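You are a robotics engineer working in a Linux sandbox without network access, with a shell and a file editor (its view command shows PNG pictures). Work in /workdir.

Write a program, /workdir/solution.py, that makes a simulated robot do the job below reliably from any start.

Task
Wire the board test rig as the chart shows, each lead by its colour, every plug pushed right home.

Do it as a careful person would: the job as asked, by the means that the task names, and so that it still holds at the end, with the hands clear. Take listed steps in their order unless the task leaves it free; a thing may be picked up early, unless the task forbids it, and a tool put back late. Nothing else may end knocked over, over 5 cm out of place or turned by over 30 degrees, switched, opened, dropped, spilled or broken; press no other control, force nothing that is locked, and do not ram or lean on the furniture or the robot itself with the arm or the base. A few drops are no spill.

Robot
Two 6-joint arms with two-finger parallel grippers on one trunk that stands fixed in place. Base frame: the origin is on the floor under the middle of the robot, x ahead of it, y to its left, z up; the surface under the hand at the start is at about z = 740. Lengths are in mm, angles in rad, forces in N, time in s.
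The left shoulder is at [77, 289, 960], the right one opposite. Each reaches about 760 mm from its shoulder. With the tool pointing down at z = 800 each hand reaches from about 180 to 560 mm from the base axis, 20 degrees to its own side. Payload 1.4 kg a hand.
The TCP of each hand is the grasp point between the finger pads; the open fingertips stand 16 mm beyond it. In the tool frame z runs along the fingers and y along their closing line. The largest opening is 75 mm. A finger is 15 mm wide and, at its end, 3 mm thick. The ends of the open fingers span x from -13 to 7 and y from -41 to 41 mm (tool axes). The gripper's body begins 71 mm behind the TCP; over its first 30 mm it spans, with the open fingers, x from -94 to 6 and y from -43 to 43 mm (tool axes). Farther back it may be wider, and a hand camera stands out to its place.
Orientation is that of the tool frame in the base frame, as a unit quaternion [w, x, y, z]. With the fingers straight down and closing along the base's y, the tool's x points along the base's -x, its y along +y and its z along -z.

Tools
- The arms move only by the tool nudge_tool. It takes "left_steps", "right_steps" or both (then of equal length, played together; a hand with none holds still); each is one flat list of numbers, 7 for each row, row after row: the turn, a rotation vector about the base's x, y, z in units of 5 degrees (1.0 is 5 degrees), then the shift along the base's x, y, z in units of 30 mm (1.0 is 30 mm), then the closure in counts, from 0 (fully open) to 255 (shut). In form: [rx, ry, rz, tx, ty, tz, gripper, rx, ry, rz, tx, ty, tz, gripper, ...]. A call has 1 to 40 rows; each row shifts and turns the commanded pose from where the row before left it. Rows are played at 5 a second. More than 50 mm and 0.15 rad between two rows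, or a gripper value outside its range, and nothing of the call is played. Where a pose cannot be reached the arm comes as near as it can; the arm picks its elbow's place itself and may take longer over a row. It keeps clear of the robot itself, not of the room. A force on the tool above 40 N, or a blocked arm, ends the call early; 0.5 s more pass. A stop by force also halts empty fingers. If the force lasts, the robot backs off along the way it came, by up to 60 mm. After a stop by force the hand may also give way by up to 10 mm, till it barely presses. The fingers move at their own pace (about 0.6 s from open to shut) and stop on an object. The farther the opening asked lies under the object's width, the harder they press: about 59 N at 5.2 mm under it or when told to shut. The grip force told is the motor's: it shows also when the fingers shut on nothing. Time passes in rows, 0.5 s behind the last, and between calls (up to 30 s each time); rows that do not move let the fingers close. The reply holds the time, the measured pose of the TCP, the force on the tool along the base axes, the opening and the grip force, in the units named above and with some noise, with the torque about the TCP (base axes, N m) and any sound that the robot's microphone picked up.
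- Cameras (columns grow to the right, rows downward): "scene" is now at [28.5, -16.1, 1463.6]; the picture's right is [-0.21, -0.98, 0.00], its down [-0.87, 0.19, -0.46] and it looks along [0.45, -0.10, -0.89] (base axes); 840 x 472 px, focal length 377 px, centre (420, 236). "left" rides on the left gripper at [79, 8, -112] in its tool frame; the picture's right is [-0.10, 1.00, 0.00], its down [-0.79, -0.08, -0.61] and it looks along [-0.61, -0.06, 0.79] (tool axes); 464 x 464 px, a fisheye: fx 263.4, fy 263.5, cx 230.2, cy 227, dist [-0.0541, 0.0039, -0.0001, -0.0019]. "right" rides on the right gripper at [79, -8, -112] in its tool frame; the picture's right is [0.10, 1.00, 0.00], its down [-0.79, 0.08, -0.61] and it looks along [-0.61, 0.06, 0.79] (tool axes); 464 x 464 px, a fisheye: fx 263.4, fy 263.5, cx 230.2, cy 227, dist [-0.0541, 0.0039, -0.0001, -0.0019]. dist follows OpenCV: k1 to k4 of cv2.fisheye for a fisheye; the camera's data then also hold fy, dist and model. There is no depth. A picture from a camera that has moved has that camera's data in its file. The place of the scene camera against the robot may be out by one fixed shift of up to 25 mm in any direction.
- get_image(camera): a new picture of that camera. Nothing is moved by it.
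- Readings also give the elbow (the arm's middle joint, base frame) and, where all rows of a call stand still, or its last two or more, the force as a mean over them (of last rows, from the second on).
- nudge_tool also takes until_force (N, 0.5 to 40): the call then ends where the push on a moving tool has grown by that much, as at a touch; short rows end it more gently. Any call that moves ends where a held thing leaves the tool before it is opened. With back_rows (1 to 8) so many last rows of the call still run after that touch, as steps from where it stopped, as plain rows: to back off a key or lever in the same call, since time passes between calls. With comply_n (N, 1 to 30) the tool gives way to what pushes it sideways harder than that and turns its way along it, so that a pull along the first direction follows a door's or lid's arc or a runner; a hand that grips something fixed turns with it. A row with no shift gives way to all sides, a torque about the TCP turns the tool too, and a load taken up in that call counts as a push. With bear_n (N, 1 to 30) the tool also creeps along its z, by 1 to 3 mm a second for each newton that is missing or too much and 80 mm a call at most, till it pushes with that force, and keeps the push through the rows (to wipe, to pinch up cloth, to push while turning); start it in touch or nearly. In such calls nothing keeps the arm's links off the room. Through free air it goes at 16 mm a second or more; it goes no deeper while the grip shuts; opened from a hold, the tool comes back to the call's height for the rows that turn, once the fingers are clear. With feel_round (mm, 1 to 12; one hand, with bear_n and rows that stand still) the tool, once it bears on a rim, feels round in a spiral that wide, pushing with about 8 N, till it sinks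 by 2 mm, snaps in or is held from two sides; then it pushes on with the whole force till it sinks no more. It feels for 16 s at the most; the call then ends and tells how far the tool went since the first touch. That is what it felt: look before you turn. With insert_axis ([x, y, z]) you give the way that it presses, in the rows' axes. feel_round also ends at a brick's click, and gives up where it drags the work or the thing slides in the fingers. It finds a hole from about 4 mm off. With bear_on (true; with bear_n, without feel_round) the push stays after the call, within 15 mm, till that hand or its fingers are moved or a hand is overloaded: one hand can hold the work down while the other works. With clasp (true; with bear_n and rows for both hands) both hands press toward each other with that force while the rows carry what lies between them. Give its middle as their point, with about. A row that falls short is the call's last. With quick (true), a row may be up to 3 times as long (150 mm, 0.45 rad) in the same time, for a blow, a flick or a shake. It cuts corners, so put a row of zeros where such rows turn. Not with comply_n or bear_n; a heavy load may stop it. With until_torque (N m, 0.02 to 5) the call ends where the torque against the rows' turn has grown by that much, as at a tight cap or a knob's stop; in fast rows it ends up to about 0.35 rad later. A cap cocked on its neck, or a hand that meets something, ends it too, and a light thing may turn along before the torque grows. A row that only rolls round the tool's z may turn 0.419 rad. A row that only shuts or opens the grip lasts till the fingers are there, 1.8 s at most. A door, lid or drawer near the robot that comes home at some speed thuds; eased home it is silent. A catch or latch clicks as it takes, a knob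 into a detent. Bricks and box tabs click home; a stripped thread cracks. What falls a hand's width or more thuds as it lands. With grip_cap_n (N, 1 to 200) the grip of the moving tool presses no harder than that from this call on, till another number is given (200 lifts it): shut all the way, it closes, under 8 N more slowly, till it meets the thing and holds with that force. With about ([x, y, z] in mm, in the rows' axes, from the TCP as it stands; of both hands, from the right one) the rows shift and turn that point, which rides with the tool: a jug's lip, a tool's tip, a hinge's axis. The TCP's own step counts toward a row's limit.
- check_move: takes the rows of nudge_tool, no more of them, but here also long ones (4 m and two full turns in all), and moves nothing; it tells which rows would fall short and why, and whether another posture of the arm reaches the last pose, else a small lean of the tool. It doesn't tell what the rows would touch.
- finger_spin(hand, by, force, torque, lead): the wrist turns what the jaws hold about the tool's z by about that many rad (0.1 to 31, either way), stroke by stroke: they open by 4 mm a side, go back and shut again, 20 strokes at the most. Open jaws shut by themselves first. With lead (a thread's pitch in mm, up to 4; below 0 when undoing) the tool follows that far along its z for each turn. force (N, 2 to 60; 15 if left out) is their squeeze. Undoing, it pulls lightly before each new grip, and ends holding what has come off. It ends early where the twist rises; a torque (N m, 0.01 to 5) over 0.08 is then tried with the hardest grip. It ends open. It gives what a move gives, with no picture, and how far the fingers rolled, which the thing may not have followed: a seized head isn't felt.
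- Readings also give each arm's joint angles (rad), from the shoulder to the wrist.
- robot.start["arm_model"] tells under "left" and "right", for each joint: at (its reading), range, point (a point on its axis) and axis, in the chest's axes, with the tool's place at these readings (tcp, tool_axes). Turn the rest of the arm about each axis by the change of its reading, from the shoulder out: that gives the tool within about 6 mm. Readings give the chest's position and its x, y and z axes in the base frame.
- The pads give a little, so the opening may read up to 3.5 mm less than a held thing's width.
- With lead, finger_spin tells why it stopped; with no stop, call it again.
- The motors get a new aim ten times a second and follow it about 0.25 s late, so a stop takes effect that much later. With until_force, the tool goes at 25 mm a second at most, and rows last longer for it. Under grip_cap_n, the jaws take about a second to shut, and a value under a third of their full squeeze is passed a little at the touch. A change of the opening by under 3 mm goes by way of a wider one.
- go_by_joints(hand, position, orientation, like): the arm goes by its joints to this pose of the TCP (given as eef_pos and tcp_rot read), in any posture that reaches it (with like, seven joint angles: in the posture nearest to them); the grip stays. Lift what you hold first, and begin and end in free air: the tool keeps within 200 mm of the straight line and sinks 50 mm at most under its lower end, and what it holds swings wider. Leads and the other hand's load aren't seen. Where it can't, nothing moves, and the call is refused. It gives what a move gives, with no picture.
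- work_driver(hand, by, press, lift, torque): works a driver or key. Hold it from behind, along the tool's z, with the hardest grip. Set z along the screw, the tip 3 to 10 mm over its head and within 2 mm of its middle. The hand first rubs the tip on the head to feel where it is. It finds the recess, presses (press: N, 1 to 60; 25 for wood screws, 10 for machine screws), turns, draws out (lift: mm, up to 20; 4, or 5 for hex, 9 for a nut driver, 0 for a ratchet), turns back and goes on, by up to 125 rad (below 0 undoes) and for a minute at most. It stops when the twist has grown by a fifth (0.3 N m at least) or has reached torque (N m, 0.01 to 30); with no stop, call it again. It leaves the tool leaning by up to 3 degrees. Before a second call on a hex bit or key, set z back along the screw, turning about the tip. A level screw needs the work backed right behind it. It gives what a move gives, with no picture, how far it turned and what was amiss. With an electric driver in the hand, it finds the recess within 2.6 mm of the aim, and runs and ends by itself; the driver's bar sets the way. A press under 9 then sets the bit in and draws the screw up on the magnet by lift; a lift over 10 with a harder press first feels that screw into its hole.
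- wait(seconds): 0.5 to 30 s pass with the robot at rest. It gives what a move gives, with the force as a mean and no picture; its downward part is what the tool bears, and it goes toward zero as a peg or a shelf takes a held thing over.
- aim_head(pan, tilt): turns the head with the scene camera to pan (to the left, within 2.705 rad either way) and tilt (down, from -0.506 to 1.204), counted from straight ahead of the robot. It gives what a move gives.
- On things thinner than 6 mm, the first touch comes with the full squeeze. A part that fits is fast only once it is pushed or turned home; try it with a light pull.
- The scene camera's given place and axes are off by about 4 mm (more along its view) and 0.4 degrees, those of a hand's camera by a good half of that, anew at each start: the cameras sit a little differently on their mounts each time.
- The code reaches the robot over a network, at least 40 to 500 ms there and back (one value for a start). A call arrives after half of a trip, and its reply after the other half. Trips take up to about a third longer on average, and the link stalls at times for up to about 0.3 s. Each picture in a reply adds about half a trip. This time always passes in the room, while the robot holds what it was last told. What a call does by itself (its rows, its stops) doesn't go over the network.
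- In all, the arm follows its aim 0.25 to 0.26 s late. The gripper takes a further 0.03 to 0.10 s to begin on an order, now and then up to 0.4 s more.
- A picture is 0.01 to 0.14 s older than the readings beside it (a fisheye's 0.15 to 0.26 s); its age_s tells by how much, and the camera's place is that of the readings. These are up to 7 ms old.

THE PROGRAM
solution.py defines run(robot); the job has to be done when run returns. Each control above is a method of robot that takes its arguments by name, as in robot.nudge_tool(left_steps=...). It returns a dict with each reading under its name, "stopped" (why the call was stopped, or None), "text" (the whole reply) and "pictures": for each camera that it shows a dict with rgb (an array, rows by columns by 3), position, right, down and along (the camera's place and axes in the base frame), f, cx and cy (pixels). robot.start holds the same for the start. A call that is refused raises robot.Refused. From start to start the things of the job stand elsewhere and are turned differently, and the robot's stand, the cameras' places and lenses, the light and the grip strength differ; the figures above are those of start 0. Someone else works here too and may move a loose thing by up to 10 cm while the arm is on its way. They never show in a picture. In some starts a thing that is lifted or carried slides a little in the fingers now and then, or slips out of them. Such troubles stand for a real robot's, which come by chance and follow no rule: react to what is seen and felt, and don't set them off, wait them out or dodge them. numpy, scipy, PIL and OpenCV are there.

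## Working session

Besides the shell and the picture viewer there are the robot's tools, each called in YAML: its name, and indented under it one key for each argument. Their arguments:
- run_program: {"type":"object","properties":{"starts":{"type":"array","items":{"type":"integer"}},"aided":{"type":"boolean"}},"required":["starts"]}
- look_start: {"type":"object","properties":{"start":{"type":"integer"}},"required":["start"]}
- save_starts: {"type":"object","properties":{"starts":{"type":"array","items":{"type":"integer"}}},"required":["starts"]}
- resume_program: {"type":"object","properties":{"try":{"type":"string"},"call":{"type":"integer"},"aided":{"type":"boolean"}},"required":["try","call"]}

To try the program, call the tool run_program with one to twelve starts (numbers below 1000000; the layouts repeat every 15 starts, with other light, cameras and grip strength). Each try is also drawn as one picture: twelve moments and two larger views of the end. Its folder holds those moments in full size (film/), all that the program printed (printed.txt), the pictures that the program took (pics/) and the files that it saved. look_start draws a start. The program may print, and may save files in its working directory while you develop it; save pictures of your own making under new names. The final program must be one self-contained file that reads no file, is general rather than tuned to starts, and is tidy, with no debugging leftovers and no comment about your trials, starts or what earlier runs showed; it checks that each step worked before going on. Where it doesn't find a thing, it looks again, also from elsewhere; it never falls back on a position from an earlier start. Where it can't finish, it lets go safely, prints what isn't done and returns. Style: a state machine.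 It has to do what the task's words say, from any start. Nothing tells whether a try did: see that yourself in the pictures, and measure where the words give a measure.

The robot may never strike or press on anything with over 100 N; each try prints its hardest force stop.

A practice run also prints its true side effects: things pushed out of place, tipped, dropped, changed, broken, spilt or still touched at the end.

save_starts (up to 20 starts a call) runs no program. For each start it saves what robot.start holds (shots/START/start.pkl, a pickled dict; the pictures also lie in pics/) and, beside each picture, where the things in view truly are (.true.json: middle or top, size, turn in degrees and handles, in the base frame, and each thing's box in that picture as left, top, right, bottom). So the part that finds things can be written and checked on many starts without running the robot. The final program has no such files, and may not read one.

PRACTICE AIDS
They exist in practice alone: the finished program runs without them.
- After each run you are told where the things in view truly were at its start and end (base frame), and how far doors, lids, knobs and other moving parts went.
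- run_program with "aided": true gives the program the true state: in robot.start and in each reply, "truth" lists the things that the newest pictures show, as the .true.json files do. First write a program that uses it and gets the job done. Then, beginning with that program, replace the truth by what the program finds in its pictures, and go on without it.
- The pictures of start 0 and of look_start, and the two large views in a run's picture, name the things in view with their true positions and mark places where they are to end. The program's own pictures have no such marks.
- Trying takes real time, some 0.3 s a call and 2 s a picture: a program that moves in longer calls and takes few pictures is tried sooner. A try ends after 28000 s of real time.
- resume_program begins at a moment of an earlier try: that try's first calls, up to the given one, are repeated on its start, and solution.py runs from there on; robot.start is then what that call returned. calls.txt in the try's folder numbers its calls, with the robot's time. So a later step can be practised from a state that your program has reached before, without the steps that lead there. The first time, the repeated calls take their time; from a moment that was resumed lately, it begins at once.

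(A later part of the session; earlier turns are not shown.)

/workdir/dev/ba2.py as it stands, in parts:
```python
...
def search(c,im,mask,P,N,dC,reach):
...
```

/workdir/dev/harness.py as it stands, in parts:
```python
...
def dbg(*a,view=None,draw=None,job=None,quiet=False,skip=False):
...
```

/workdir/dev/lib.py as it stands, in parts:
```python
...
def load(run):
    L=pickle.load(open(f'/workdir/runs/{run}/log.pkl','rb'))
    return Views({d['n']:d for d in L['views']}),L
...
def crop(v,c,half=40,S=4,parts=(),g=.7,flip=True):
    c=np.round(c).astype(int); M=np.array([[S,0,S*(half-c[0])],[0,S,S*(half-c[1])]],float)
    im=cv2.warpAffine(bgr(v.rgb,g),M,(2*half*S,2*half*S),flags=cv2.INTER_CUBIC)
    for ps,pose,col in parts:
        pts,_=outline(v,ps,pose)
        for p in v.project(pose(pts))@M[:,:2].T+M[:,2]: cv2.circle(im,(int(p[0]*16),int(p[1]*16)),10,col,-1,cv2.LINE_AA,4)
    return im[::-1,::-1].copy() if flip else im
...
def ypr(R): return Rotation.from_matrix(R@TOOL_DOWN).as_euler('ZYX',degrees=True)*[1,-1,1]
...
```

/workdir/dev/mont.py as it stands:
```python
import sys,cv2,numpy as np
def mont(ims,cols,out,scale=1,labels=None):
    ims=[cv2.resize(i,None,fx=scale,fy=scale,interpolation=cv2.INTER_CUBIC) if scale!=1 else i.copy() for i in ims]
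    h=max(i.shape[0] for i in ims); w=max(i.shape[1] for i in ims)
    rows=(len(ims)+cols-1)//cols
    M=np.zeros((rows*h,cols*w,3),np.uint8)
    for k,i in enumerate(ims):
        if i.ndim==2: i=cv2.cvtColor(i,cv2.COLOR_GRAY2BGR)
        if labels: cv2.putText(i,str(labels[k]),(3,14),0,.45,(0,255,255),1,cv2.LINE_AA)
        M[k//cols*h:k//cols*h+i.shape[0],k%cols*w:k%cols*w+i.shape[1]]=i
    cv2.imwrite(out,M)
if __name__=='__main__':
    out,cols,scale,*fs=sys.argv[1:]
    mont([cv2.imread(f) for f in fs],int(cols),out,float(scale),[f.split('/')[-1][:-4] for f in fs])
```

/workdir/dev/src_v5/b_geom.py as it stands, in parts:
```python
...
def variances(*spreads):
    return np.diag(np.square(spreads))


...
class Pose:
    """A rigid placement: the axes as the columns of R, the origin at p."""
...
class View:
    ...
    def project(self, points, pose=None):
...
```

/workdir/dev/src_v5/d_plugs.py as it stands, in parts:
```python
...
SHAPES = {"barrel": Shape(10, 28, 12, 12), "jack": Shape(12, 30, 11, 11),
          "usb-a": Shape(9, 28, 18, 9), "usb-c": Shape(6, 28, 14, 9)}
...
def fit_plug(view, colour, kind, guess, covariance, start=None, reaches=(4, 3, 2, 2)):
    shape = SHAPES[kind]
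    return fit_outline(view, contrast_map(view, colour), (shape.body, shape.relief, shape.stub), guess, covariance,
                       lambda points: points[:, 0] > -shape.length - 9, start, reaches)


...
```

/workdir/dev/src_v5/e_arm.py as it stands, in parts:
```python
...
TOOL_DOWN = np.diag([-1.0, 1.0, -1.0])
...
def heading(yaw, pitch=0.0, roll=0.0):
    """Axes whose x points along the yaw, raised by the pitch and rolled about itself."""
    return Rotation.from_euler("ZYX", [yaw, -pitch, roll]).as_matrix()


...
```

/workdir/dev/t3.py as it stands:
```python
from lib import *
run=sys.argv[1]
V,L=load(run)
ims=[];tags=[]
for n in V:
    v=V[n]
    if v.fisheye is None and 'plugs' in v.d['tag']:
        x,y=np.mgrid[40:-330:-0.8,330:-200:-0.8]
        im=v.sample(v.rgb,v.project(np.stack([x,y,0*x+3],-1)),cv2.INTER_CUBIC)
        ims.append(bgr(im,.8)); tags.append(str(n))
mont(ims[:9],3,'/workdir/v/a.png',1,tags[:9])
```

View /workdir/v/a.png

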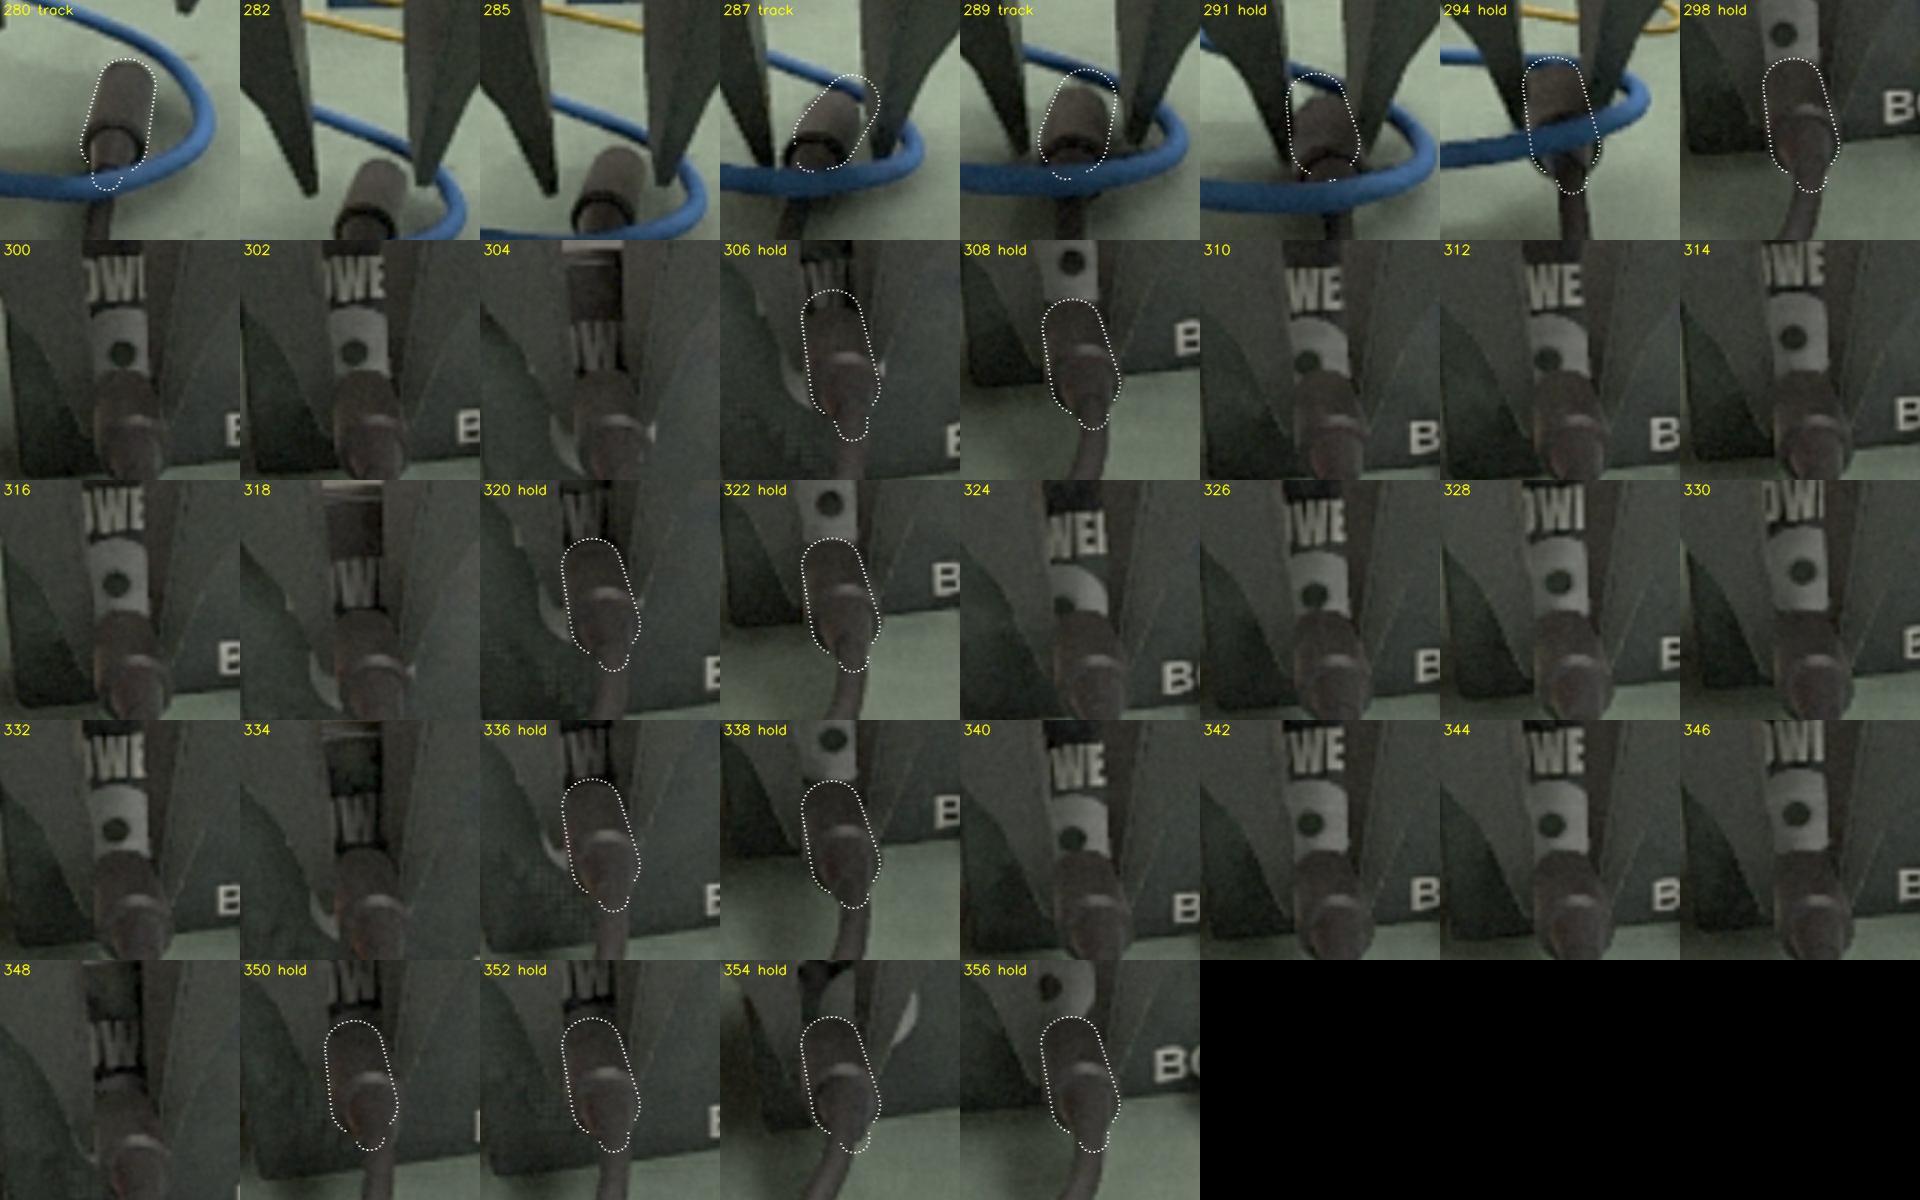

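```bash
cd /workdir/dev; cat > t4.py <<'E'
import glob,re,numpy as np
rows=[]
for d in sorted(glob.glob('../runs/02[6-9]*')+glob.glob('../runs/03[01]*')):
    try: L=open(d+'/dbg.txt').read().split('\n')
    except: continue
    port=None; holds=[]; tracks=[]
    for i,l in enumerate(L):
        w=l.split()
        if len(w)<3: continue
        if w[2]=='plan': port=w[5]; holds=[]; first=True; downs=[]
        if w[2]=='down': downs.append(float(w[3]))
        if w[2]=='hold':
            m=re.search(r'\] ([\d.]+) wide \[(.*)\] ([\d.]+)',l)
            if m: holds.append((float(m[1]),float(m[3]),[float(x) for x in m[2].split()]))
        if w[2]=='tip':
            t=[float(x) for x in re.search(r'\[(.*?)\]',l)[1].split()]
            ok=None
            for k in L[i-3:]:
                if 'snap' in k: ok=True;break
                if 'back_off' in k or 'state release' in k: ok=False;break
            rows.append((d.split('/')[-1],w[0],port,t,ok,holds[:3],first,downs)); first=False
T=np.array([r[3] for r in rows if r[4]]); print(len(T),len(rows))
for p in ('4','IN','AUDIO','PHONE','DATA','POWER','OUT'):
    T=np.array([r[3] for r in rows if r[4] and r[2]==p]); print(p,len(T),'min',T.min(0),'max',T.max(0),'sd',T.std(0).round(2))
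print('failed')
for r in rows:
    if not r[4]: print(r[0],r[1],r[2],r[3],[(a,b) for a,b,c in r[5]] if r[6] else '',r[7] if r[6] else '')
print('ok, with poor holds')
for r in rows:
    if r[4] and r[6] and r[5] and (min(h[0] for h in r[5])<0.4 or max(abs(x) for x in r[7])>4): print(r[0],r[1],r[2],r[3],[(a,b,np.round(c).tolist()) for a,b,c in r[5]],r[7])
E
python3 t4.py
```

```text
287 319
4 35 min [ 4.63 -0.52 -0.66] max [7.01 0.58 0.46] sd [0.48 0.21 0.28]
IN 72 min [ 3.1  -0.54 -1.52] max [13.39  1.95  0.59] sd [2.07 0.77 0.54]
AUDIO 36 min [ 5.73 -0.65 -0.71] max [9.63 0.66 0.28] sd [0.75 0.3  0.28]
PHONE 36 min [ 3.4  -0.66 -0.84] max [ 4.51  0.69 -0.02] sd [0.29 0.32 0.17]
DATA 36 min [ 0.9  -0.78 -0.34] max [2.5  1.26 0.53] sd [0.43 0.51 0.19]
POWER 36 min [ 3.37 -2.18 -0.12] max [7.38 0.39 2.  ] sd [0.82 0.41 0.52]
OUT 36 min [ 1.49 -0.67 -0.84] max [10.68  0.44  3.1 ] sd [1.39 0.22 0.61]
failed
027_start16 234 DATA [0.46, 0.26, 0.46] [(0.83, 0.84), (0.83, 0.83), (0.83, 0.83)] [1.68]
027_start18 201 PHONE [0.39, 2.7, -0.13] [(0.99, 1.0), (0.99, 0.99), (0.95, 1.0)] [0.15]
027_start18 293 POWER [3.54, -1.78, 3.32] [(1.0, 1.0), (1.0, 1.0), (0.53, 0.69)] [1.14, 1.3]
027_start19 200 PHONE [0.52, 2.5, 0.65] [(0.92, 0.95), (0.92, 0.9), (0.86, 0.88)] [1.4]
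027_start22 155 4 [6.13, 0.13, 0.05] [(0.82, 0.88), (0.86, 0.89), (0.84, 0.86)] [0.67]
027_start7 282 DATA [1.11, -1.35, 0.27] [(0.92, 0.91), (0.95, 0.98), (0.92, 0.92)] [-0.17]
027_start7 292 DATA [-0.4, 1.63, -0.69]  
027_start7 454 AUDIO [1.52, -0.74, 2.17] [(0.73, 0.75), (0.75, 0.75), (0.77, 0.77)] [0.38, 0.02]
028_start114 232 DATA [0.47, 2.36, 0.23] [(1.0, 0.97), (0.94, 1.0), (0.87, 0.94)] [0.33]
028_start117 301 POWER [9.42, -0.12, -0.31] [(0.81, 0.86), (0.81, 0.86), (0.52, 0.63)] [0.36]
030_start127 513 DATA [0.43, -0.87, 0.12] [(0.83, 0.81), (0.89, 0.89), (0.91, 0.91)] [0.77]
030_start130 198 PHONE [0.73, -1.86, -0.08] [(0.9, 0.92), (0.9, 0.92), (0.82, 0.82)] [-0.79]
030_start147 233 PHONE [1.1, -2.27, 0.26] [(0.9, 0.93), (0.86, 0.86), (0.85, 0.82)] [0.96]
031_start153 429 OUT [0.12, 0.27, 1.22] [(0.75, 0.79), (0.65, 1.0), (0.61, 0.76)] [1.15]
031_start153 443 OUT [-3.74, -0.73, -5.36]  
031_start153 455 OUT [0.38, 0.29, -0.22]  
031_start153 465 OUT [0.46, 0.33, -0.21]  
031_start153 477 OUT [0.45, 0.23, -1.19]  
031_start153 487 OUT [-3.44, -1.58, -2.66]  
031_start153 499 OUT [0.41, 0.23, 0.02]  
031_start153 507 OUT [-3.82, -3.5, -3.21]  
031_start153 581 OUT [10.08, -0.42, 4.05] [(0.44, 0.87), (0.58, 0.95), (0.44, 1.0)] [2.55]
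031_start153 591 OUT [10.56, -0.54, 4.42]  
031_start159 190 PHONE [0.6, 1.76, -0.05] [(0.89, 0.89), (0.86, 0.82), (0.86, 0.87)] [0.07]
031_start162 304 POWER [16.7, 0.15, 10.11] [(0.5, 0.89), (0.11, 0.81), (0.11, 0.94)] [-13.96, -0.34]
031_start162 318 POWER [16.7, -0.12, 9.36]  
031_start162 334 POWER [14.6, -0.54, 4.06]  
031_start162 348 POWER [15.27, 0.13, 1.23]  
031_start162 364 POWER [14.73, -2.35, 2.6]  
031_start162 380 POWER [14.82, -3.53, 5.5]  
031_start162 394 POWER [14.37, -6.76, 6.97]  
031_start162 410 POWER [14.08, -7.85, 8.33]  
ok, with poor holds
027_start18 347 OUT [4.95, 0.08, 0.32] [(0.35, 0.65, [5.0, 1.0, 1.0]), (0.68, 0.68, [1.0, 0.0, -1.0]), (1.0, 1.0, [2.0, -0.0, -1.0])] [-0.95]
028_start117 263 OUT [4.98, 0.38, 1.25] [(0.8, 1.0, [8.0, 1.0, -0.0]), (0.63, 0.82, [7.0, 0.0, -0.0]), (0.32, 0.95, [17.0, -0.0, -5.0])] [-0.4]
030_start122 125 AUDIO [6.91, 0.13, 0.19] [(0.72, 0.79, [0.0, 0.0, 0.0]), (0.77, 0.79, [-0.0, -0.0, 0.0]), (0.67, 0.72, [-1.0, 0.0, 0.0])] [8.39, 0.5]
030_start122 289 POWER [6.16, 0.05, 1.05] [(1.0, 1.0, [2.0, -0.0, -1.0]), (0.58, 0.86, [10.0, -0.0, -4.0]), (0.26, 0.64, [15.0, 0.0, -4.0])] [-1.41, -1.66]
030_start123 365 POWER [6.61, 0.25, 0.1] [(1.0, 1.0, [-0.0, 1.0, 1.0]), (0.5, 0.77, [5.0, 0.0, -2.0]), (0.33, 0.69, [5.0, 1.0, 2.0])] [1.88]
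030_start131 203 POWER [6.74, 0.33, 0.5] [(0.71, 0.65, [-2.0, 1.0, 1.0]), (1.0, 1.0, [3.0, -0.0, -1.0]), (0.38, 0.55, [-3.0, 0.0, 2.0])] [-0.09]
030_start132 388 POWER [6.23, 0.39, 0.48] [(1.0, 0.96, [2.0, -0.0, -1.0]), (1.0, 1.0, [2.0, 1.0, -1.0]), (0.22, 0.44, [2.0, 1.0, 4.0])] [-0.4, -0.38]
031_start158 517 POWER [5.37, 0.11, 1.0] [(0.89, 0.95, [4.0, 0.0, -0.0]), (0.95, 0.95, [3.0, 0.0, -1.0]), (0.32, 0.5, [8.0, 0.0, 0.0])] [1.62]
031_start162 455 POWER [5.61, 0.12, 0.25] [(1.0, 1.0, [2.0, 0.0, -1.0]), (0.57, 0.86, [12.0, 0.0, -1.0]), (0.38, 0.58, [10.0, 0.0, -0.0])] [0.14]
031_start172 300 IN [10.18, 0.61, -0.14] [(0.38, 0.8, [-5.0, 1.0, 2.0]), (0.85, 0.9, [1.0, 0.0, 0.0]), (0.81, 0.81, [-1.0, 0.0, -0.0])] [3.4, -1.44]
```

```bash
cd /workdir/dev; cat > t5.py <<'E'
from lib import *
V,L=load('031_start162')
pose=Pose(heading(np.radians(-80.47),np.radians(1.8)),[-130.28,-80.83,5.9])
ims=[]
for n in (280,282,285,287,289,291):
    v=V[n]; print(n,v.tool.p,ypr(v.tool.R),v.d['gap'])
    parts=[]
    for back,col in ((0,(0,255,0)),(8,(255,255,255)),(15,(0,0,255))):
        fit=fit_plug(v,'black','barrel',pose@Pose(np.eye(3),back*X),variances(.02,.02,.05,2,2,.5),reaches=(6,4,3,2,2))
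        print('   ',back,fit.pose.p,ypr(fit.pose.R@TOOL_DOWN),round(fit.share,2))
    sh=SHAPES['barrel']
    ims.append(crop(v,v.project(pose(-10*X)),half=60,S=4,parts=[((sh.body,sh.relief),pose,(0,255,0))]))
mont(ims,3,'/workdir/v/a.png',1)
E
python3 t5.py
```

```text
280 [-130.92  -58.46   41.7 ] [-68.13  40.77  -0.25] 31.7
    0 [-130.14  -81.14    5.86] [-80.32   2.12   0.01] 0.84
    8 [-129.65  -82.83    5.19] [-80.39   2.69   0.02] 0.84
    15 [-128.07  -95.33    6.26] [-81.48   2.13   0.02] 0.42
282 [-135.89  -53.52   28.31] [-67.75  40.82  -1.15] 17.7
    0 [-129.64  -81.85    6.02] [-80.12   2.17   0.02] 0.77
    8 [-128.83  -87.39    5.84] [-81.31   2.16   0.05] 0.53
    15 [-127.62  -96.35    6.46] [-81.48   2.08   0.05] 0.62
285 [-135.77  -55.5    24.93] [-68.17  40.78  -0.53] 17.7
    0 [-129.77  -81.67    5.99] [-80.33   2.45   0.01] 0.85
    8 [-128.73  -88.64    6.06] [-80.97   1.98   0.  ] 0.6
    15 [-128.04  -94.32    6.05] [-81.03   2.03   0.  ] 0.53
287 [-135.23  -57.44   17.74] [-68.4   41.04  -0.01] 17.7
    0 [-129.63  -80.45    5.79] [-79.43   2.04  -0.03] 0.44
    8 [-128.71  -89.49    6.2 ] [-82.31   1.46   0.08] 0.58
    15 [-127.8   -94.88    6.15] [-81.79   2.08   0.03] 0.62
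289 [-131.79  -70.56   17.23] [-74.7   40.54  -0.2 ] 17.7
    0 [-129.36  -80.96    5.88] [-80.23   1.84   0.02] 0.67
    8 [-129.34  -90.74    6.62] [-85.06   1.91   0.18] 0.59
    15 [-127.98  -95.03    6.2 ] [-82.81   1.78   0.03] 0.61
291 [-131.46  -70.97   17.34] [-74.63  40.66  -0.25] 10.5
    0 [-129.53  -79.81    5.92] [-80.23   2.08  -0.03] 0.5
    8 [-129.35  -89.31    6.16] [-81.23   1.58   0.05] 0.46
    15 [-128.67  -95.51    6.35] [-80.98   1.97   0.02] 0.35
```

View /workdir/v/a.png

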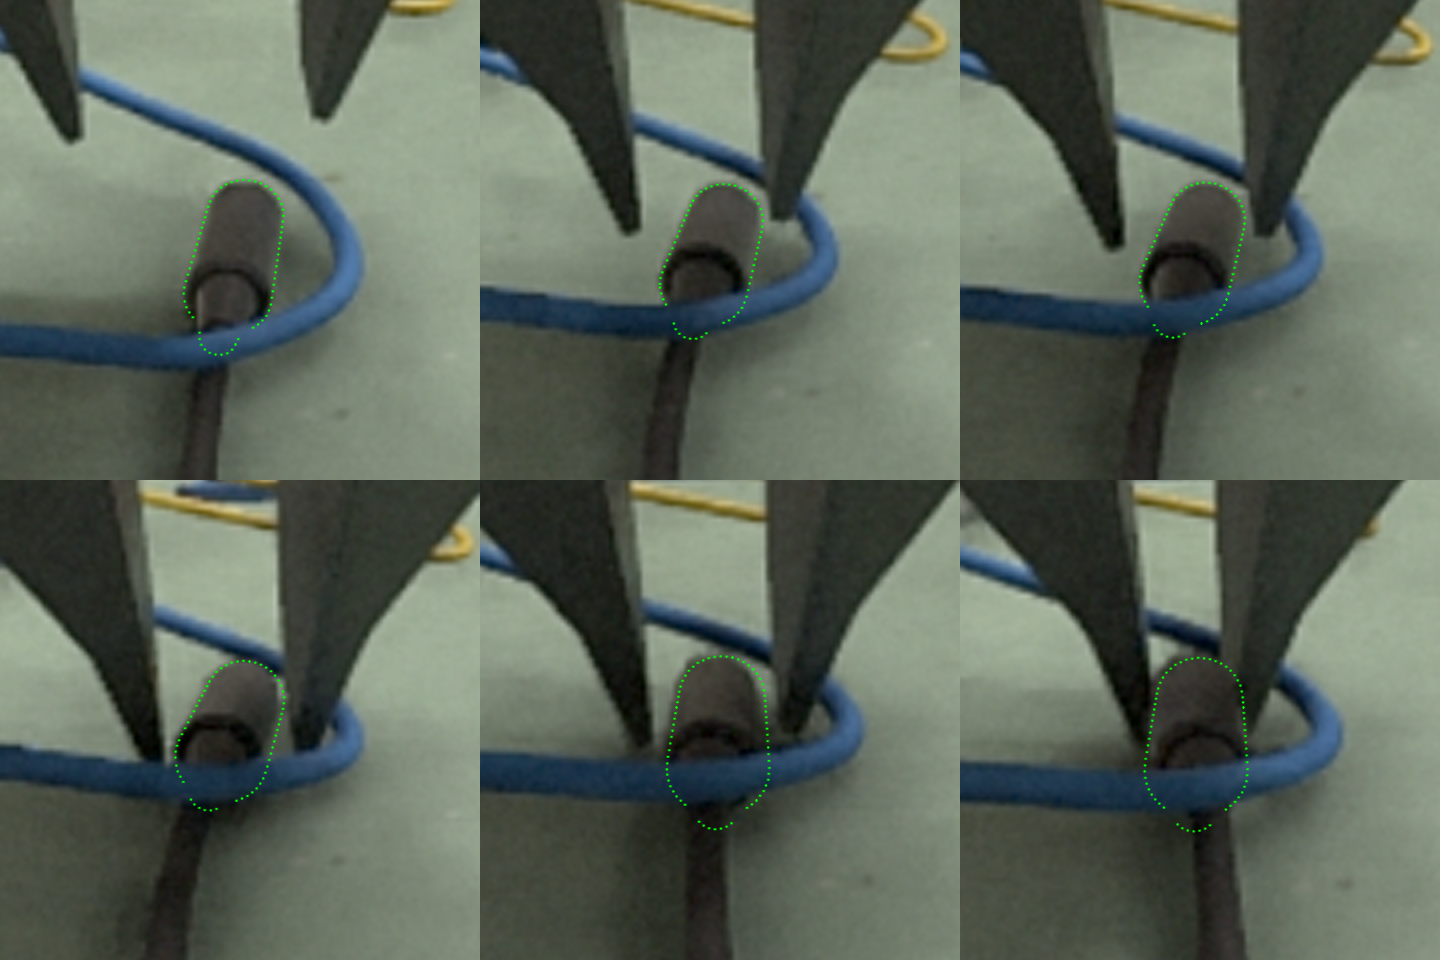

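```bash
cd /workdir/dev; awk '$1>=225 && $1<=520' ../runs/031_start158/dbg.txt | cut -c1-190 | awk '{k=$3 $4; if($3=="NOGO"){c++; if(k!=last||c%25==0)print} else print; last=k}' | head -70; python3 t3.py 031_start158
```

```text
 228   265 seat tester DATA [-0.53  0.1   0.  ] share 0.97
 228   265 state next_lead
 228   265 state survey
 231   270 plugs black [barrel [-136.   53.] 9 0.73] [barrel [-120.  -47.] -6 0.68]
 231   270 room black [inf 19.]
 233   270 NOGO right [-152.78  -43.81   17.32] right hand would fall short: row 2, 3 (row 2: the arm would meet the robot's body; short by 77.0 mm and 0.0 rad; no clear posture reaches the 
 235   270 NOGO left [-152.78  -43.81   17.32] left hand would fall short: row 2, 3 (row 2: the arm would meet the robot's body; short by 70.0 mm and 0.0 rad; no clear posture reaches the la
 237   270 NOGO right [-156.76  -43.36   17.7 ] right hand would fall short: row 2, 3 (row 2: the arm would meet the robot's body; short by 64.0 mm and 0.0 rad; no clear posture reaches the 
 239   270 NOGO left [-156.76  -43.36   17.7 ] left hand would fall short: row 2, 3 (row 2: the arm would meet the robot's body; short by 57.0 mm and 0.0 rad; no clear posture reaches the la
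 241   270 NOGO right [-152.78  -43.81   16.82] right hand would fall short: row 1, 2, 3 (row 1: the arm would meet the robot's body; short by 7.0 mm and 0.017 rad; no clear posture reaches 
 243   270 NOGO left [-152.78  -43.81   16.82] left hand would fall short: row 2, 3 (row 2: the arm would meet the robot's body; short by 83.0 mm and 0.0 rad; no clear posture reaches the la
 245   270 NOGO right [-159.74  -43.03   17.91] right hand would fall short: row 2, 3 (row 2: the arm would meet the robot's body; short by 53.0 mm and 0.0 rad; no clear posture reaches the 
 247   270 NOGO left [-159.74  -43.03   17.91] left hand would fall short: row 2, 3 (row 2: the arm would meet the robot's body; short by 46.0 mm and 0.0 rad; no clear posture reaches the la
 249   270 NOGO right [-161.72  -42.8    18.01] right hand would fall short: row 3 (row 3: the arm would meet the robot's body; short by 5.0 mm and 0.0 rad; no clear posture reaches the last
 251   270 NOGO left [-161.72  -42.8    18.01] left hand would fall short: row 2, 3 (row 2: the arm would meet the robot's body; short by 39.0 mm and 0.0 rad; no clear posture reaches the la
 252   270 NOGO right [-152.42  -42.18   17.32] right hand would fall short: row 2 (row 2: the arm would meet the robot's body; short by 72.0 mm and 0.0 rad; no clear posture reaches the las
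 253   270 NOGO left [-152.42  -42.18   17.32] left hand would fall short: row 2, 3 (row 2: the arm would meet the robot's body; short by 70.0 mm and 0.0 rad; no clear posture reaches the la
 254   270 NOGO right [-152.79  -45.49   17.32] right hand would fall short: row 2, 3 (row 2: the arm would meet the robot's body; short by 76.0 mm and 0.0 rad; no clear posture reaches the 
 255   270 NOGO left [-152.79  -45.49   17.32] left hand would fall short: row 2, 3 (row 2: the arm would meet the robot's body; short by 69.0 mm and 0.0 rad; no clear posture reaches the la
 256   270 NOGO right [-156.39  -41.73   17.7 ] right hand would fall short: row 3 (row 3: the arm would meet the robot's body; short by 3.0 mm and 0.0 rad; no clear posture reaches the last
 257   270 NOGO left [-156.39  -41.73   17.7 ] left hand would fall short: row 2, 3 (row 2: the arm would meet the robot's body; short by 57.0 mm and 0.0 rad; no clear posture reaches the la
 258   270 NOGO right [-156.77  -45.04   17.7 ] right hand would fall short: row 2, 3 (row 2: the arm would meet the robot's body; short by 62.0 mm and 0.0 rad; no clear posture reaches the 
 259   270 NOGO left [-156.77  -45.04   17.7 ] left hand would fall short: row 2, 3 (row 2: the arm would meet the robot's body; short by 56.0 mm and 0.0 rad; no clear posture reaches the la
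 260   270 NOGO right [-152.42  -42.18   16.82] right hand would fall short: row 1, 2, 3 (row 1: the arm would meet the robot's body; short by 6.0 mm and 0.017 rad; no clear posture reaches 
 261   270 NOGO left [-152.42  -42.18   16.82] left hand would fall short: row 2, 3 (row 2: the arm would meet the robot's body; short by 84.0 mm and 0.0 rad; no clear posture reaches the la
 263   270 NOGO right [-152.78  -43.81   17.32] right hand would fall short: row 2, 3 (row 2: the arm would meet the robot's body; short by 77.0 mm and 0.0 rad; no clear posture reaches the 
 265   270 NOGO left [-152.78  -43.81   17.32] left hand would fall short: row 2, 3 (row 2: the arm would meet the robot's body; short by 70.0 mm and 0.0 rad; no clear posture reaches the la
 267   270 NOGO right [-156.76  -43.36   17.7 ] right hand would fall short: row 2, 3 (row 2: the arm would meet the robot's body; short by 64.0 mm and 0.0 rad; no clear posture reaches the 
 269   270 NOGO left [-156.76  -43.36   17.7 ] left hand would fall short: row 2, 3 (row 2: the arm would meet the robot's body; short by 57.0 mm and 0.0 rad; no clear posture reaches the la
 271   270 NOGO right [-152.78  -43.81   16.82] right hand would fall short: row 1, 2, 3 (row 1: the arm would meet the robot's body; short by 7.0 mm and 0.017 rad; no clear posture reaches 
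 273   270 NOGO left [-152.78  -43.81   16.82] left hand would fall short: row 2, 3 (row 2: the arm would meet the robot's body; short by 83.0 mm and 0.0 rad; no clear posture reaches the la
 275   270 NOGO right [-159.74  -43.03   17.91] right hand would fall short: row 2, 3 (row 2: the arm would meet the robot's body; short by 53.0 mm and 0.0 rad; no clear posture reaches the 
 277   270 NOGO left [-159.74  -43.03   17.91] left hand would fall short: row 2, 3 (row 2: the arm would meet the robot's body; short by 46.0 mm and 0.0 rad; no clear posture reaches the la
 279   270 NOGO right [-161.72  -42.8    18.01] right hand would fall short: row 3 (row 3: the arm would meet the robot's body; short by 5.0 mm and 0.0 rad; no clear posture reaches the last
 281   270 NOGO left [-161.72  -42.8    18.01] left hand would fall short: row 2, 3 (row 2: the arm would meet the robot's body; short by 39.0 mm and 0.0 rad; no clear posture reaches the la
 282   270 NOGO right [-152.42  -42.18   17.32] right hand would fall short: row 2 (row 2: the arm would meet the robot's body; short by 72.0 mm and 0.0 rad; no clear posture reaches the las
 283   270 NOGO left [-152.42  -42.18   17.32] left hand would fall short: row 2, 3 (row 2: the arm would meet the robot's body; short by 70.0 mm and 0.0 rad; no clear posture reaches the la
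 284   270 NOGO right [-152.79  -45.49   17.32] right hand would fall short: row 2, 3 (row 2: the arm would meet the robot's body; short by 76.0 mm and 0.0 rad; no clear posture reaches the 
 285   270 NOGO left [-152.79  -45.49   17.32] left hand would fall short: row 2, 3 (row 2: the arm would meet the robot's body; short by 69.0 mm and 0.0 rad; no clear posture reaches the la
 286   270 NOGO right [-156.39  -41.73   17.7 ] right hand would fall short: row 3 (row 3: the arm would meet the robot's body; short by 3.0 mm and 0.0 rad; no clear posture reaches the last
 287   270 NOGO left [-156.39  -41.73   17.7 ] left hand would fall short: row 2, 3 (row 2: the arm would meet the robot's body; short by 57.0 mm and 0.0 rad; no clear posture reaches the la
 288   270 NOGO right [-156.77  -45.04   17.7 ] right hand would fall short: row 2, 3 (row 2: the arm would meet the robot's body; short by 62.0 mm and 0.0 rad; no clear posture reaches the 
 289   270 NOGO left [-156.77  -45.04   17.7 ] left hand would fall short: row 2, 3 (row 2: the arm would meet the robot's body; short by 56.0 mm and 0.0 rad; no clear posture reaches the la
 290   270 NOGO right [-152.42  -42.18   16.82] right hand would fall short: row 1, 2, 3 (row 1: the arm would meet the robot's body; short by 6.0 mm and 0.017 rad; no clear posture reaches 
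 291   270 NOGO left [-152.42  -42.18   16.82] left hand would fall short: row 2, 3 (row 2: the arm would meet the robot's body; short by 84.0 mm and 0.0 rad; no clear posture reaches the la
 293   270 NOGO right [-152.78  -43.81   17.32] right hand would fall short: row 2, 3 (row 2: the arm would meet the robot's body; short by 77.0 mm and 0.0 rad; no clear posture reaches the 
 295   270 NOGO left [-152.78  -43.81   17.32] left hand would fall short: row 2, 3 (row 2: the arm would meet the robot's body; short by 70.0 mm and 0.0 rad; no clear posture reaches the la
 297   270 NOGO right [-156.76  -43.36   17.7 ] right hand would fall short: row 2, 3 (row 2: the arm would meet the robot's body; short by 64.0 mm and 0.0 rad; no clear posture reaches the 
 299   270 NOGO left [-156.76  -43.36   17.7 ] left hand would fall short: row 2, 3 (row 2: the arm would meet the robot's body; short by 57.0 mm and 0.0 rad; no clear posture reaches the la
 301   270 NOGO right [-152.78  -43.81   16.82] right hand would fall short: row 1, 2, 3 (row 1: the arm would meet the robot's body; short by 7.0 mm and 0.017 rad; no clear posture reaches 
 303   270 NOGO left [-152.78  -43.81   16.82] left hand would fall short: row 2, 3 (row 2: the arm would meet the robot's body; short by 83.0 mm and 0.0 rad; no clear posture reaches the la
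 305   270 NOGO right [-159.74  -43.03   17.91] right hand would fall short: row 2, 3 (row 2: the arm would meet the robot's body; short by 53.0 mm and 0.0 rad; no clear posture reaches the 
 307   270 NOGO left [-159.74  -43.03   17.91] left hand would fall short: row 2, 3 (row 2: the arm would meet the robot's body; short by 46.0 mm and 0.0 rad; no clear posture reaches the la
 309   270 NOGO right [-161.72  -42.8    18.01] right hand would fall short: row 3 (row 3: the arm would meet the robot's body; short by 5.0 mm and 0.0 rad; no clear posture reaches the last
 311   270 NOGO left [-161.72  -42.8    18.01] left hand would fall short: row 2, 3 (row 2: the arm would meet the robot's body; short by 39.0 mm and 0.0 rad; no clear posture reaches the la
 312   270 NOGO right [-152.42  -42.18   17.32] right hand would fall short: row 2 (row 2: the arm would meet the robot's body; short by 72.0 mm and 0.0 rad; no clear posture reaches the las
 313   270 NOGO left [-152.42  -42.18   17.32] left hand would fall short: row 2, 3 (row 2: the arm would meet the robot's body; short by 70.0 mm and 0.0 rad; no clear posture reaches the la
 314   270 NOGO right [-152.79  -45.49   17.32] right hand would fall short: row 2, 3 (row 2: the arm would meet the robot's body; short by 76.0 mm and 0.0 rad; no clear posture reaches the 
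 315   270 NOGO left [-152.79  -45.49   17.32] left hand would fall short: row 2, 3 (row 2: the arm would meet the robot's body; short by 69.0 mm and 0.0 rad; no clear posture reaches the la
 316   270 NOGO right [-156.39  -41.73   17.7 ] right hand would fall short: row 3 (row 3: the arm would meet the robot's body; short by 3.0 mm and 0.0 rad; no clear posture reaches the last
 317   270 NOGO left [-156.39  -41.73   17.7 ] left hand would fall short: row 2, 3 (row 2: the arm would meet the robot's body; short by 57.0 mm and 0.0 rad; no clear posture reaches the la
 318   270 NOGO right [-156.77  -45.04   17.7 ] right hand would fall short: row 2, 3 (row 2: the arm would meet the robot's body; short by 62.0 mm and 0.0 rad; no clear posture reaches the 
 319   270 NOGO left [-156.77  -45.04   17.7 ] left hand would fall short: row 2, 3 (row 2: the arm would meet the robot's body; short by 56.0 mm and 0.0 rad; no clear posture reaches the la
 320   270 NOGO right [-152.42  -42.18   16.82] right hand would fall short: row 1, 2, 3 (row 1: the arm would meet the robot's body; short by 6.0 mm and 0.017 rad; no clear posture reaches 
 321   270 NOGO left [-152.42  -42.18   16.82] left hand would fall short: row 2, 3 (row 2: the arm would meet the robot's body; short by 84.0 mm and 0.0 rad; no clear posture reaches the la
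 322   270 NOGO right [-152.78  -43.81   17.32] right hand would fall short: row 2, 3 (row 2: the arm would meet the robot's body; short by 77.0 mm and 0.0 rad; no clear posture reaches the 
 323   270 NOGO left [-152.78  -43.81   17.32] left hand would fall short: row 2, 3 (row 2: the arm would meet the robot's body; short by 70.0 mm and 0.0 rad; no clear posture reaches the la
 324   270 NOGO right [-152.42  -42.18   17.32] right hand would fall short: row 2 (row 2: the arm would meet the robot's body; short by 72.0 mm and 0.0 rad; no clear posture reaches the las
 325   270 NOGO left [-152.42  -42.18   17.32] left hand would fall short: row 2, 3 (row 2: the arm would meet the robot's body; short by 70.0 mm and 0.0 rad; no clear posture reaches the la
 326   270 NOGO right [-152.79  -45.49   17.32] right hand would fall short: row 2, 3 (row 2: the arm would meet the robot's body; short by 76.0 mm and 0.0 rad; no clear posture reaches the 
```

View /workdir/v/a.png

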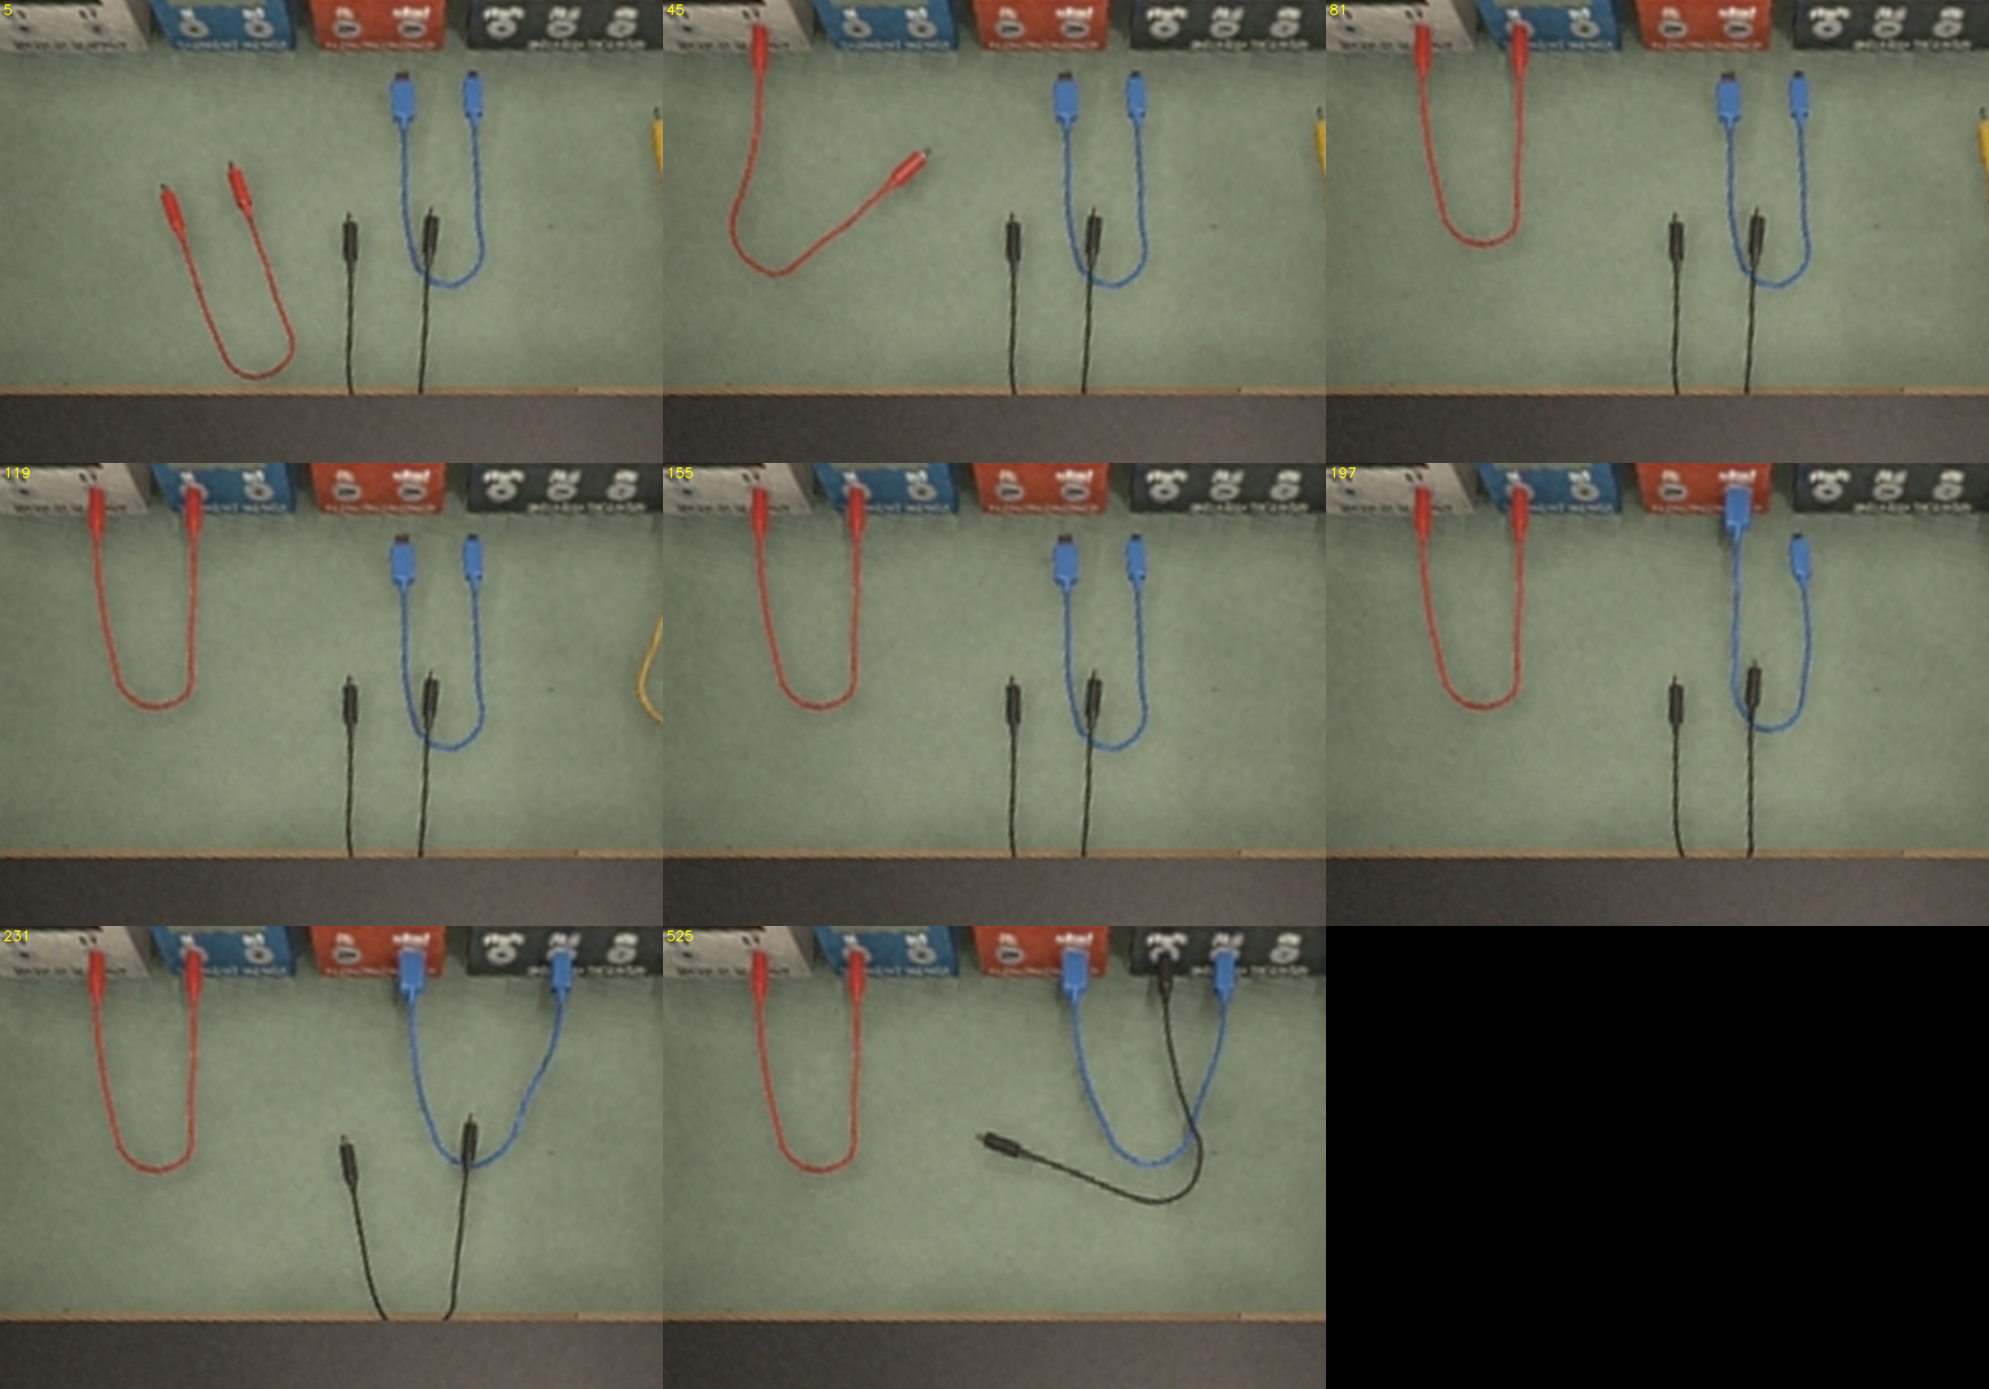

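```bash
cd /workdir/dev; awk '$1>=231 && $1<=520' ../runs/031_start158/dbg.txt | grep -v NOGO | cut -c1-150 | head -32; awk '$1>=440 && $1<=494' ../runs/031_start158/dbg.txt | grep NOGO | cut -c1-130 | tail -8;  python3 sum.py 026_start8 027_start8 028_start113; python3 - <<'E'
from lib import *
V,L=load('031_start158')
for n,name,kw,r in L['calls']:
    if n==494: print({k:v for k,v in r.items() if 'left' not in k})
E
```

```text
 231   270 plugs black [barrel [-136.   53.] 9 0.73] [barrel [-120.  -47.] -6 0.68]
 231   270 room black [inf 19.]
 440   270 state calibrate
 440   270 state sight
 443   311 plugs black [barrel [-120.  -46.] -6 0.75] [barrel [-135.   53.] 10 0.75]
 493   311 track [-119.32  -46.44    6.03] [-5.34  0.82 -0.04] share 0.89
 493   311 state approach
 493   311 plan right tester POWER [ 39. -12.   0.] 17 True
 494   322 STOPPED right right hand out of reach, approached as far as the arm can
 494   322 state straddle
 495   322 track [-119.15  -46.25    5.8 ] [-4.55  1.89 -0.05] share 0.89
 495   322 beside 5.00 31.24
 502   333 track [-119.17  -47.07    5.68] [-4.92  1.66 -0.02] share 0.79
 502   333 down 1.62 1.25 0.65 True
 502   333 state grip
 503   334 gap 10.50
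 504   334 hold [-0.01  0.86 -0.69  0.86  0.14  0.16] 0.89 wide [ 3.81  0.29 -0.14] 0.95
 507   336 hold [-0.01  0.97 -0.06  0.09  0.    0.09] 0.95 wide [ 3.44  0.3  -0.53] 0.95
 507   336 state carry
 509   336 attitude [ 0. -0.  0.]
 510   339 state aim
 511   339 hold [ 0.    0.04 -0.03  0.01  0.03  0.07] 0.32 wide [7.53 0.46 0.1 ] 0.50
 515   346 off [ 2.24 -0.6  -0.47] 0.80
 515   346 state touch
 517   351 tip [5.37 0.11 1.  ] aim [0. 0.]
 517   351 state push
 518   354 TEXT ['heard: snap']
 518   354 state release
 485   311 NOGO right [-161.7   -42.28   18.01] right hand would fall short: row 2, 3 (row 2: the arm would meet the robot's body;
 486   311 NOGO left [-63.   -69.    42.01] left hand would fall short: row 2, 3 (row 2: the arm would meet the other arm; short b
 487   311 NOGO left [-63.   -72.11  41.6 ] left hand would fall short: row 1, 2, 3 (row 1: the arm would meet the other arm; shor
 488   311 NOGO left [-63.   -65.89  41.6 ] left hand would fall short: row 1, 2, 3 (row 1: the arm would meet the other arm; shor
 489   311 NOGO left [-63.   -63.55  40.7 ] left hand would fall short: row 1, 2, 3 (row 1: the arm would meet the other arm; shor
 490   311 NOGO left [-63.   -61.94  39.71] left hand would fall short: row 1, 2, 3 (row 1: the arm would meet the other arm; shor
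 491   311 NOGO left [-62.89 -72.07  42.01] left hand would fall short: row 2, 3 (row 2: the arm would meet the other arm; short b
 492   311 NOGO left [-62.89 -65.93  42.01] left hand would fall short: row 2, 3 (row 2: the arm would meet the other arm; short b
028:113 | 16 L:4V x * | 58 L:IN * | 100 R:AUDIO p * | 140 R:IN * | 178 L:PHONE * | 218 R:DATA * | 252 R:POWER x * | 290 R:OUT[39,-12,0] * || 349 calls 485s 
{'stopped': None, 'time_s': 322.4, 'right_eef_pos': [319.3, -27.0, 842.7], 'right_tcp_rot': [0.374, 0.13, 0.916, -0.058], 'right_wrist_force': [0.1, -1.1, 1.3], 'right_wrist_torque': [-0.06, 0.06, 0.02], 'right_finger_gap': 31.5, 'right_grip_force': 0.1, 'right_joint angles': [1.033, 0.389, 0.0, 2.011, 0.506, 2.32, 1.222], 'right_elbow': [122.1, -196.9, 1204.1], 'right hand out of reach, approached as far as the arm can': "row 4 (row 4: the arm would meet the robot's body; short by 5.0 mm and 0.0 rad)", "right joints allow a turn about the tool's z of": [0.698, 0.0], 'chest position': [0.1, -0.1, 960.1], 'chest axes': [[1.0, 0.0, 0.0], [0.0, 1.0, 0.0], [0.0, 0.0, 1.0]], 'head pan, tilt': [-0.194, 1.134], 'stops so far': 4}
```

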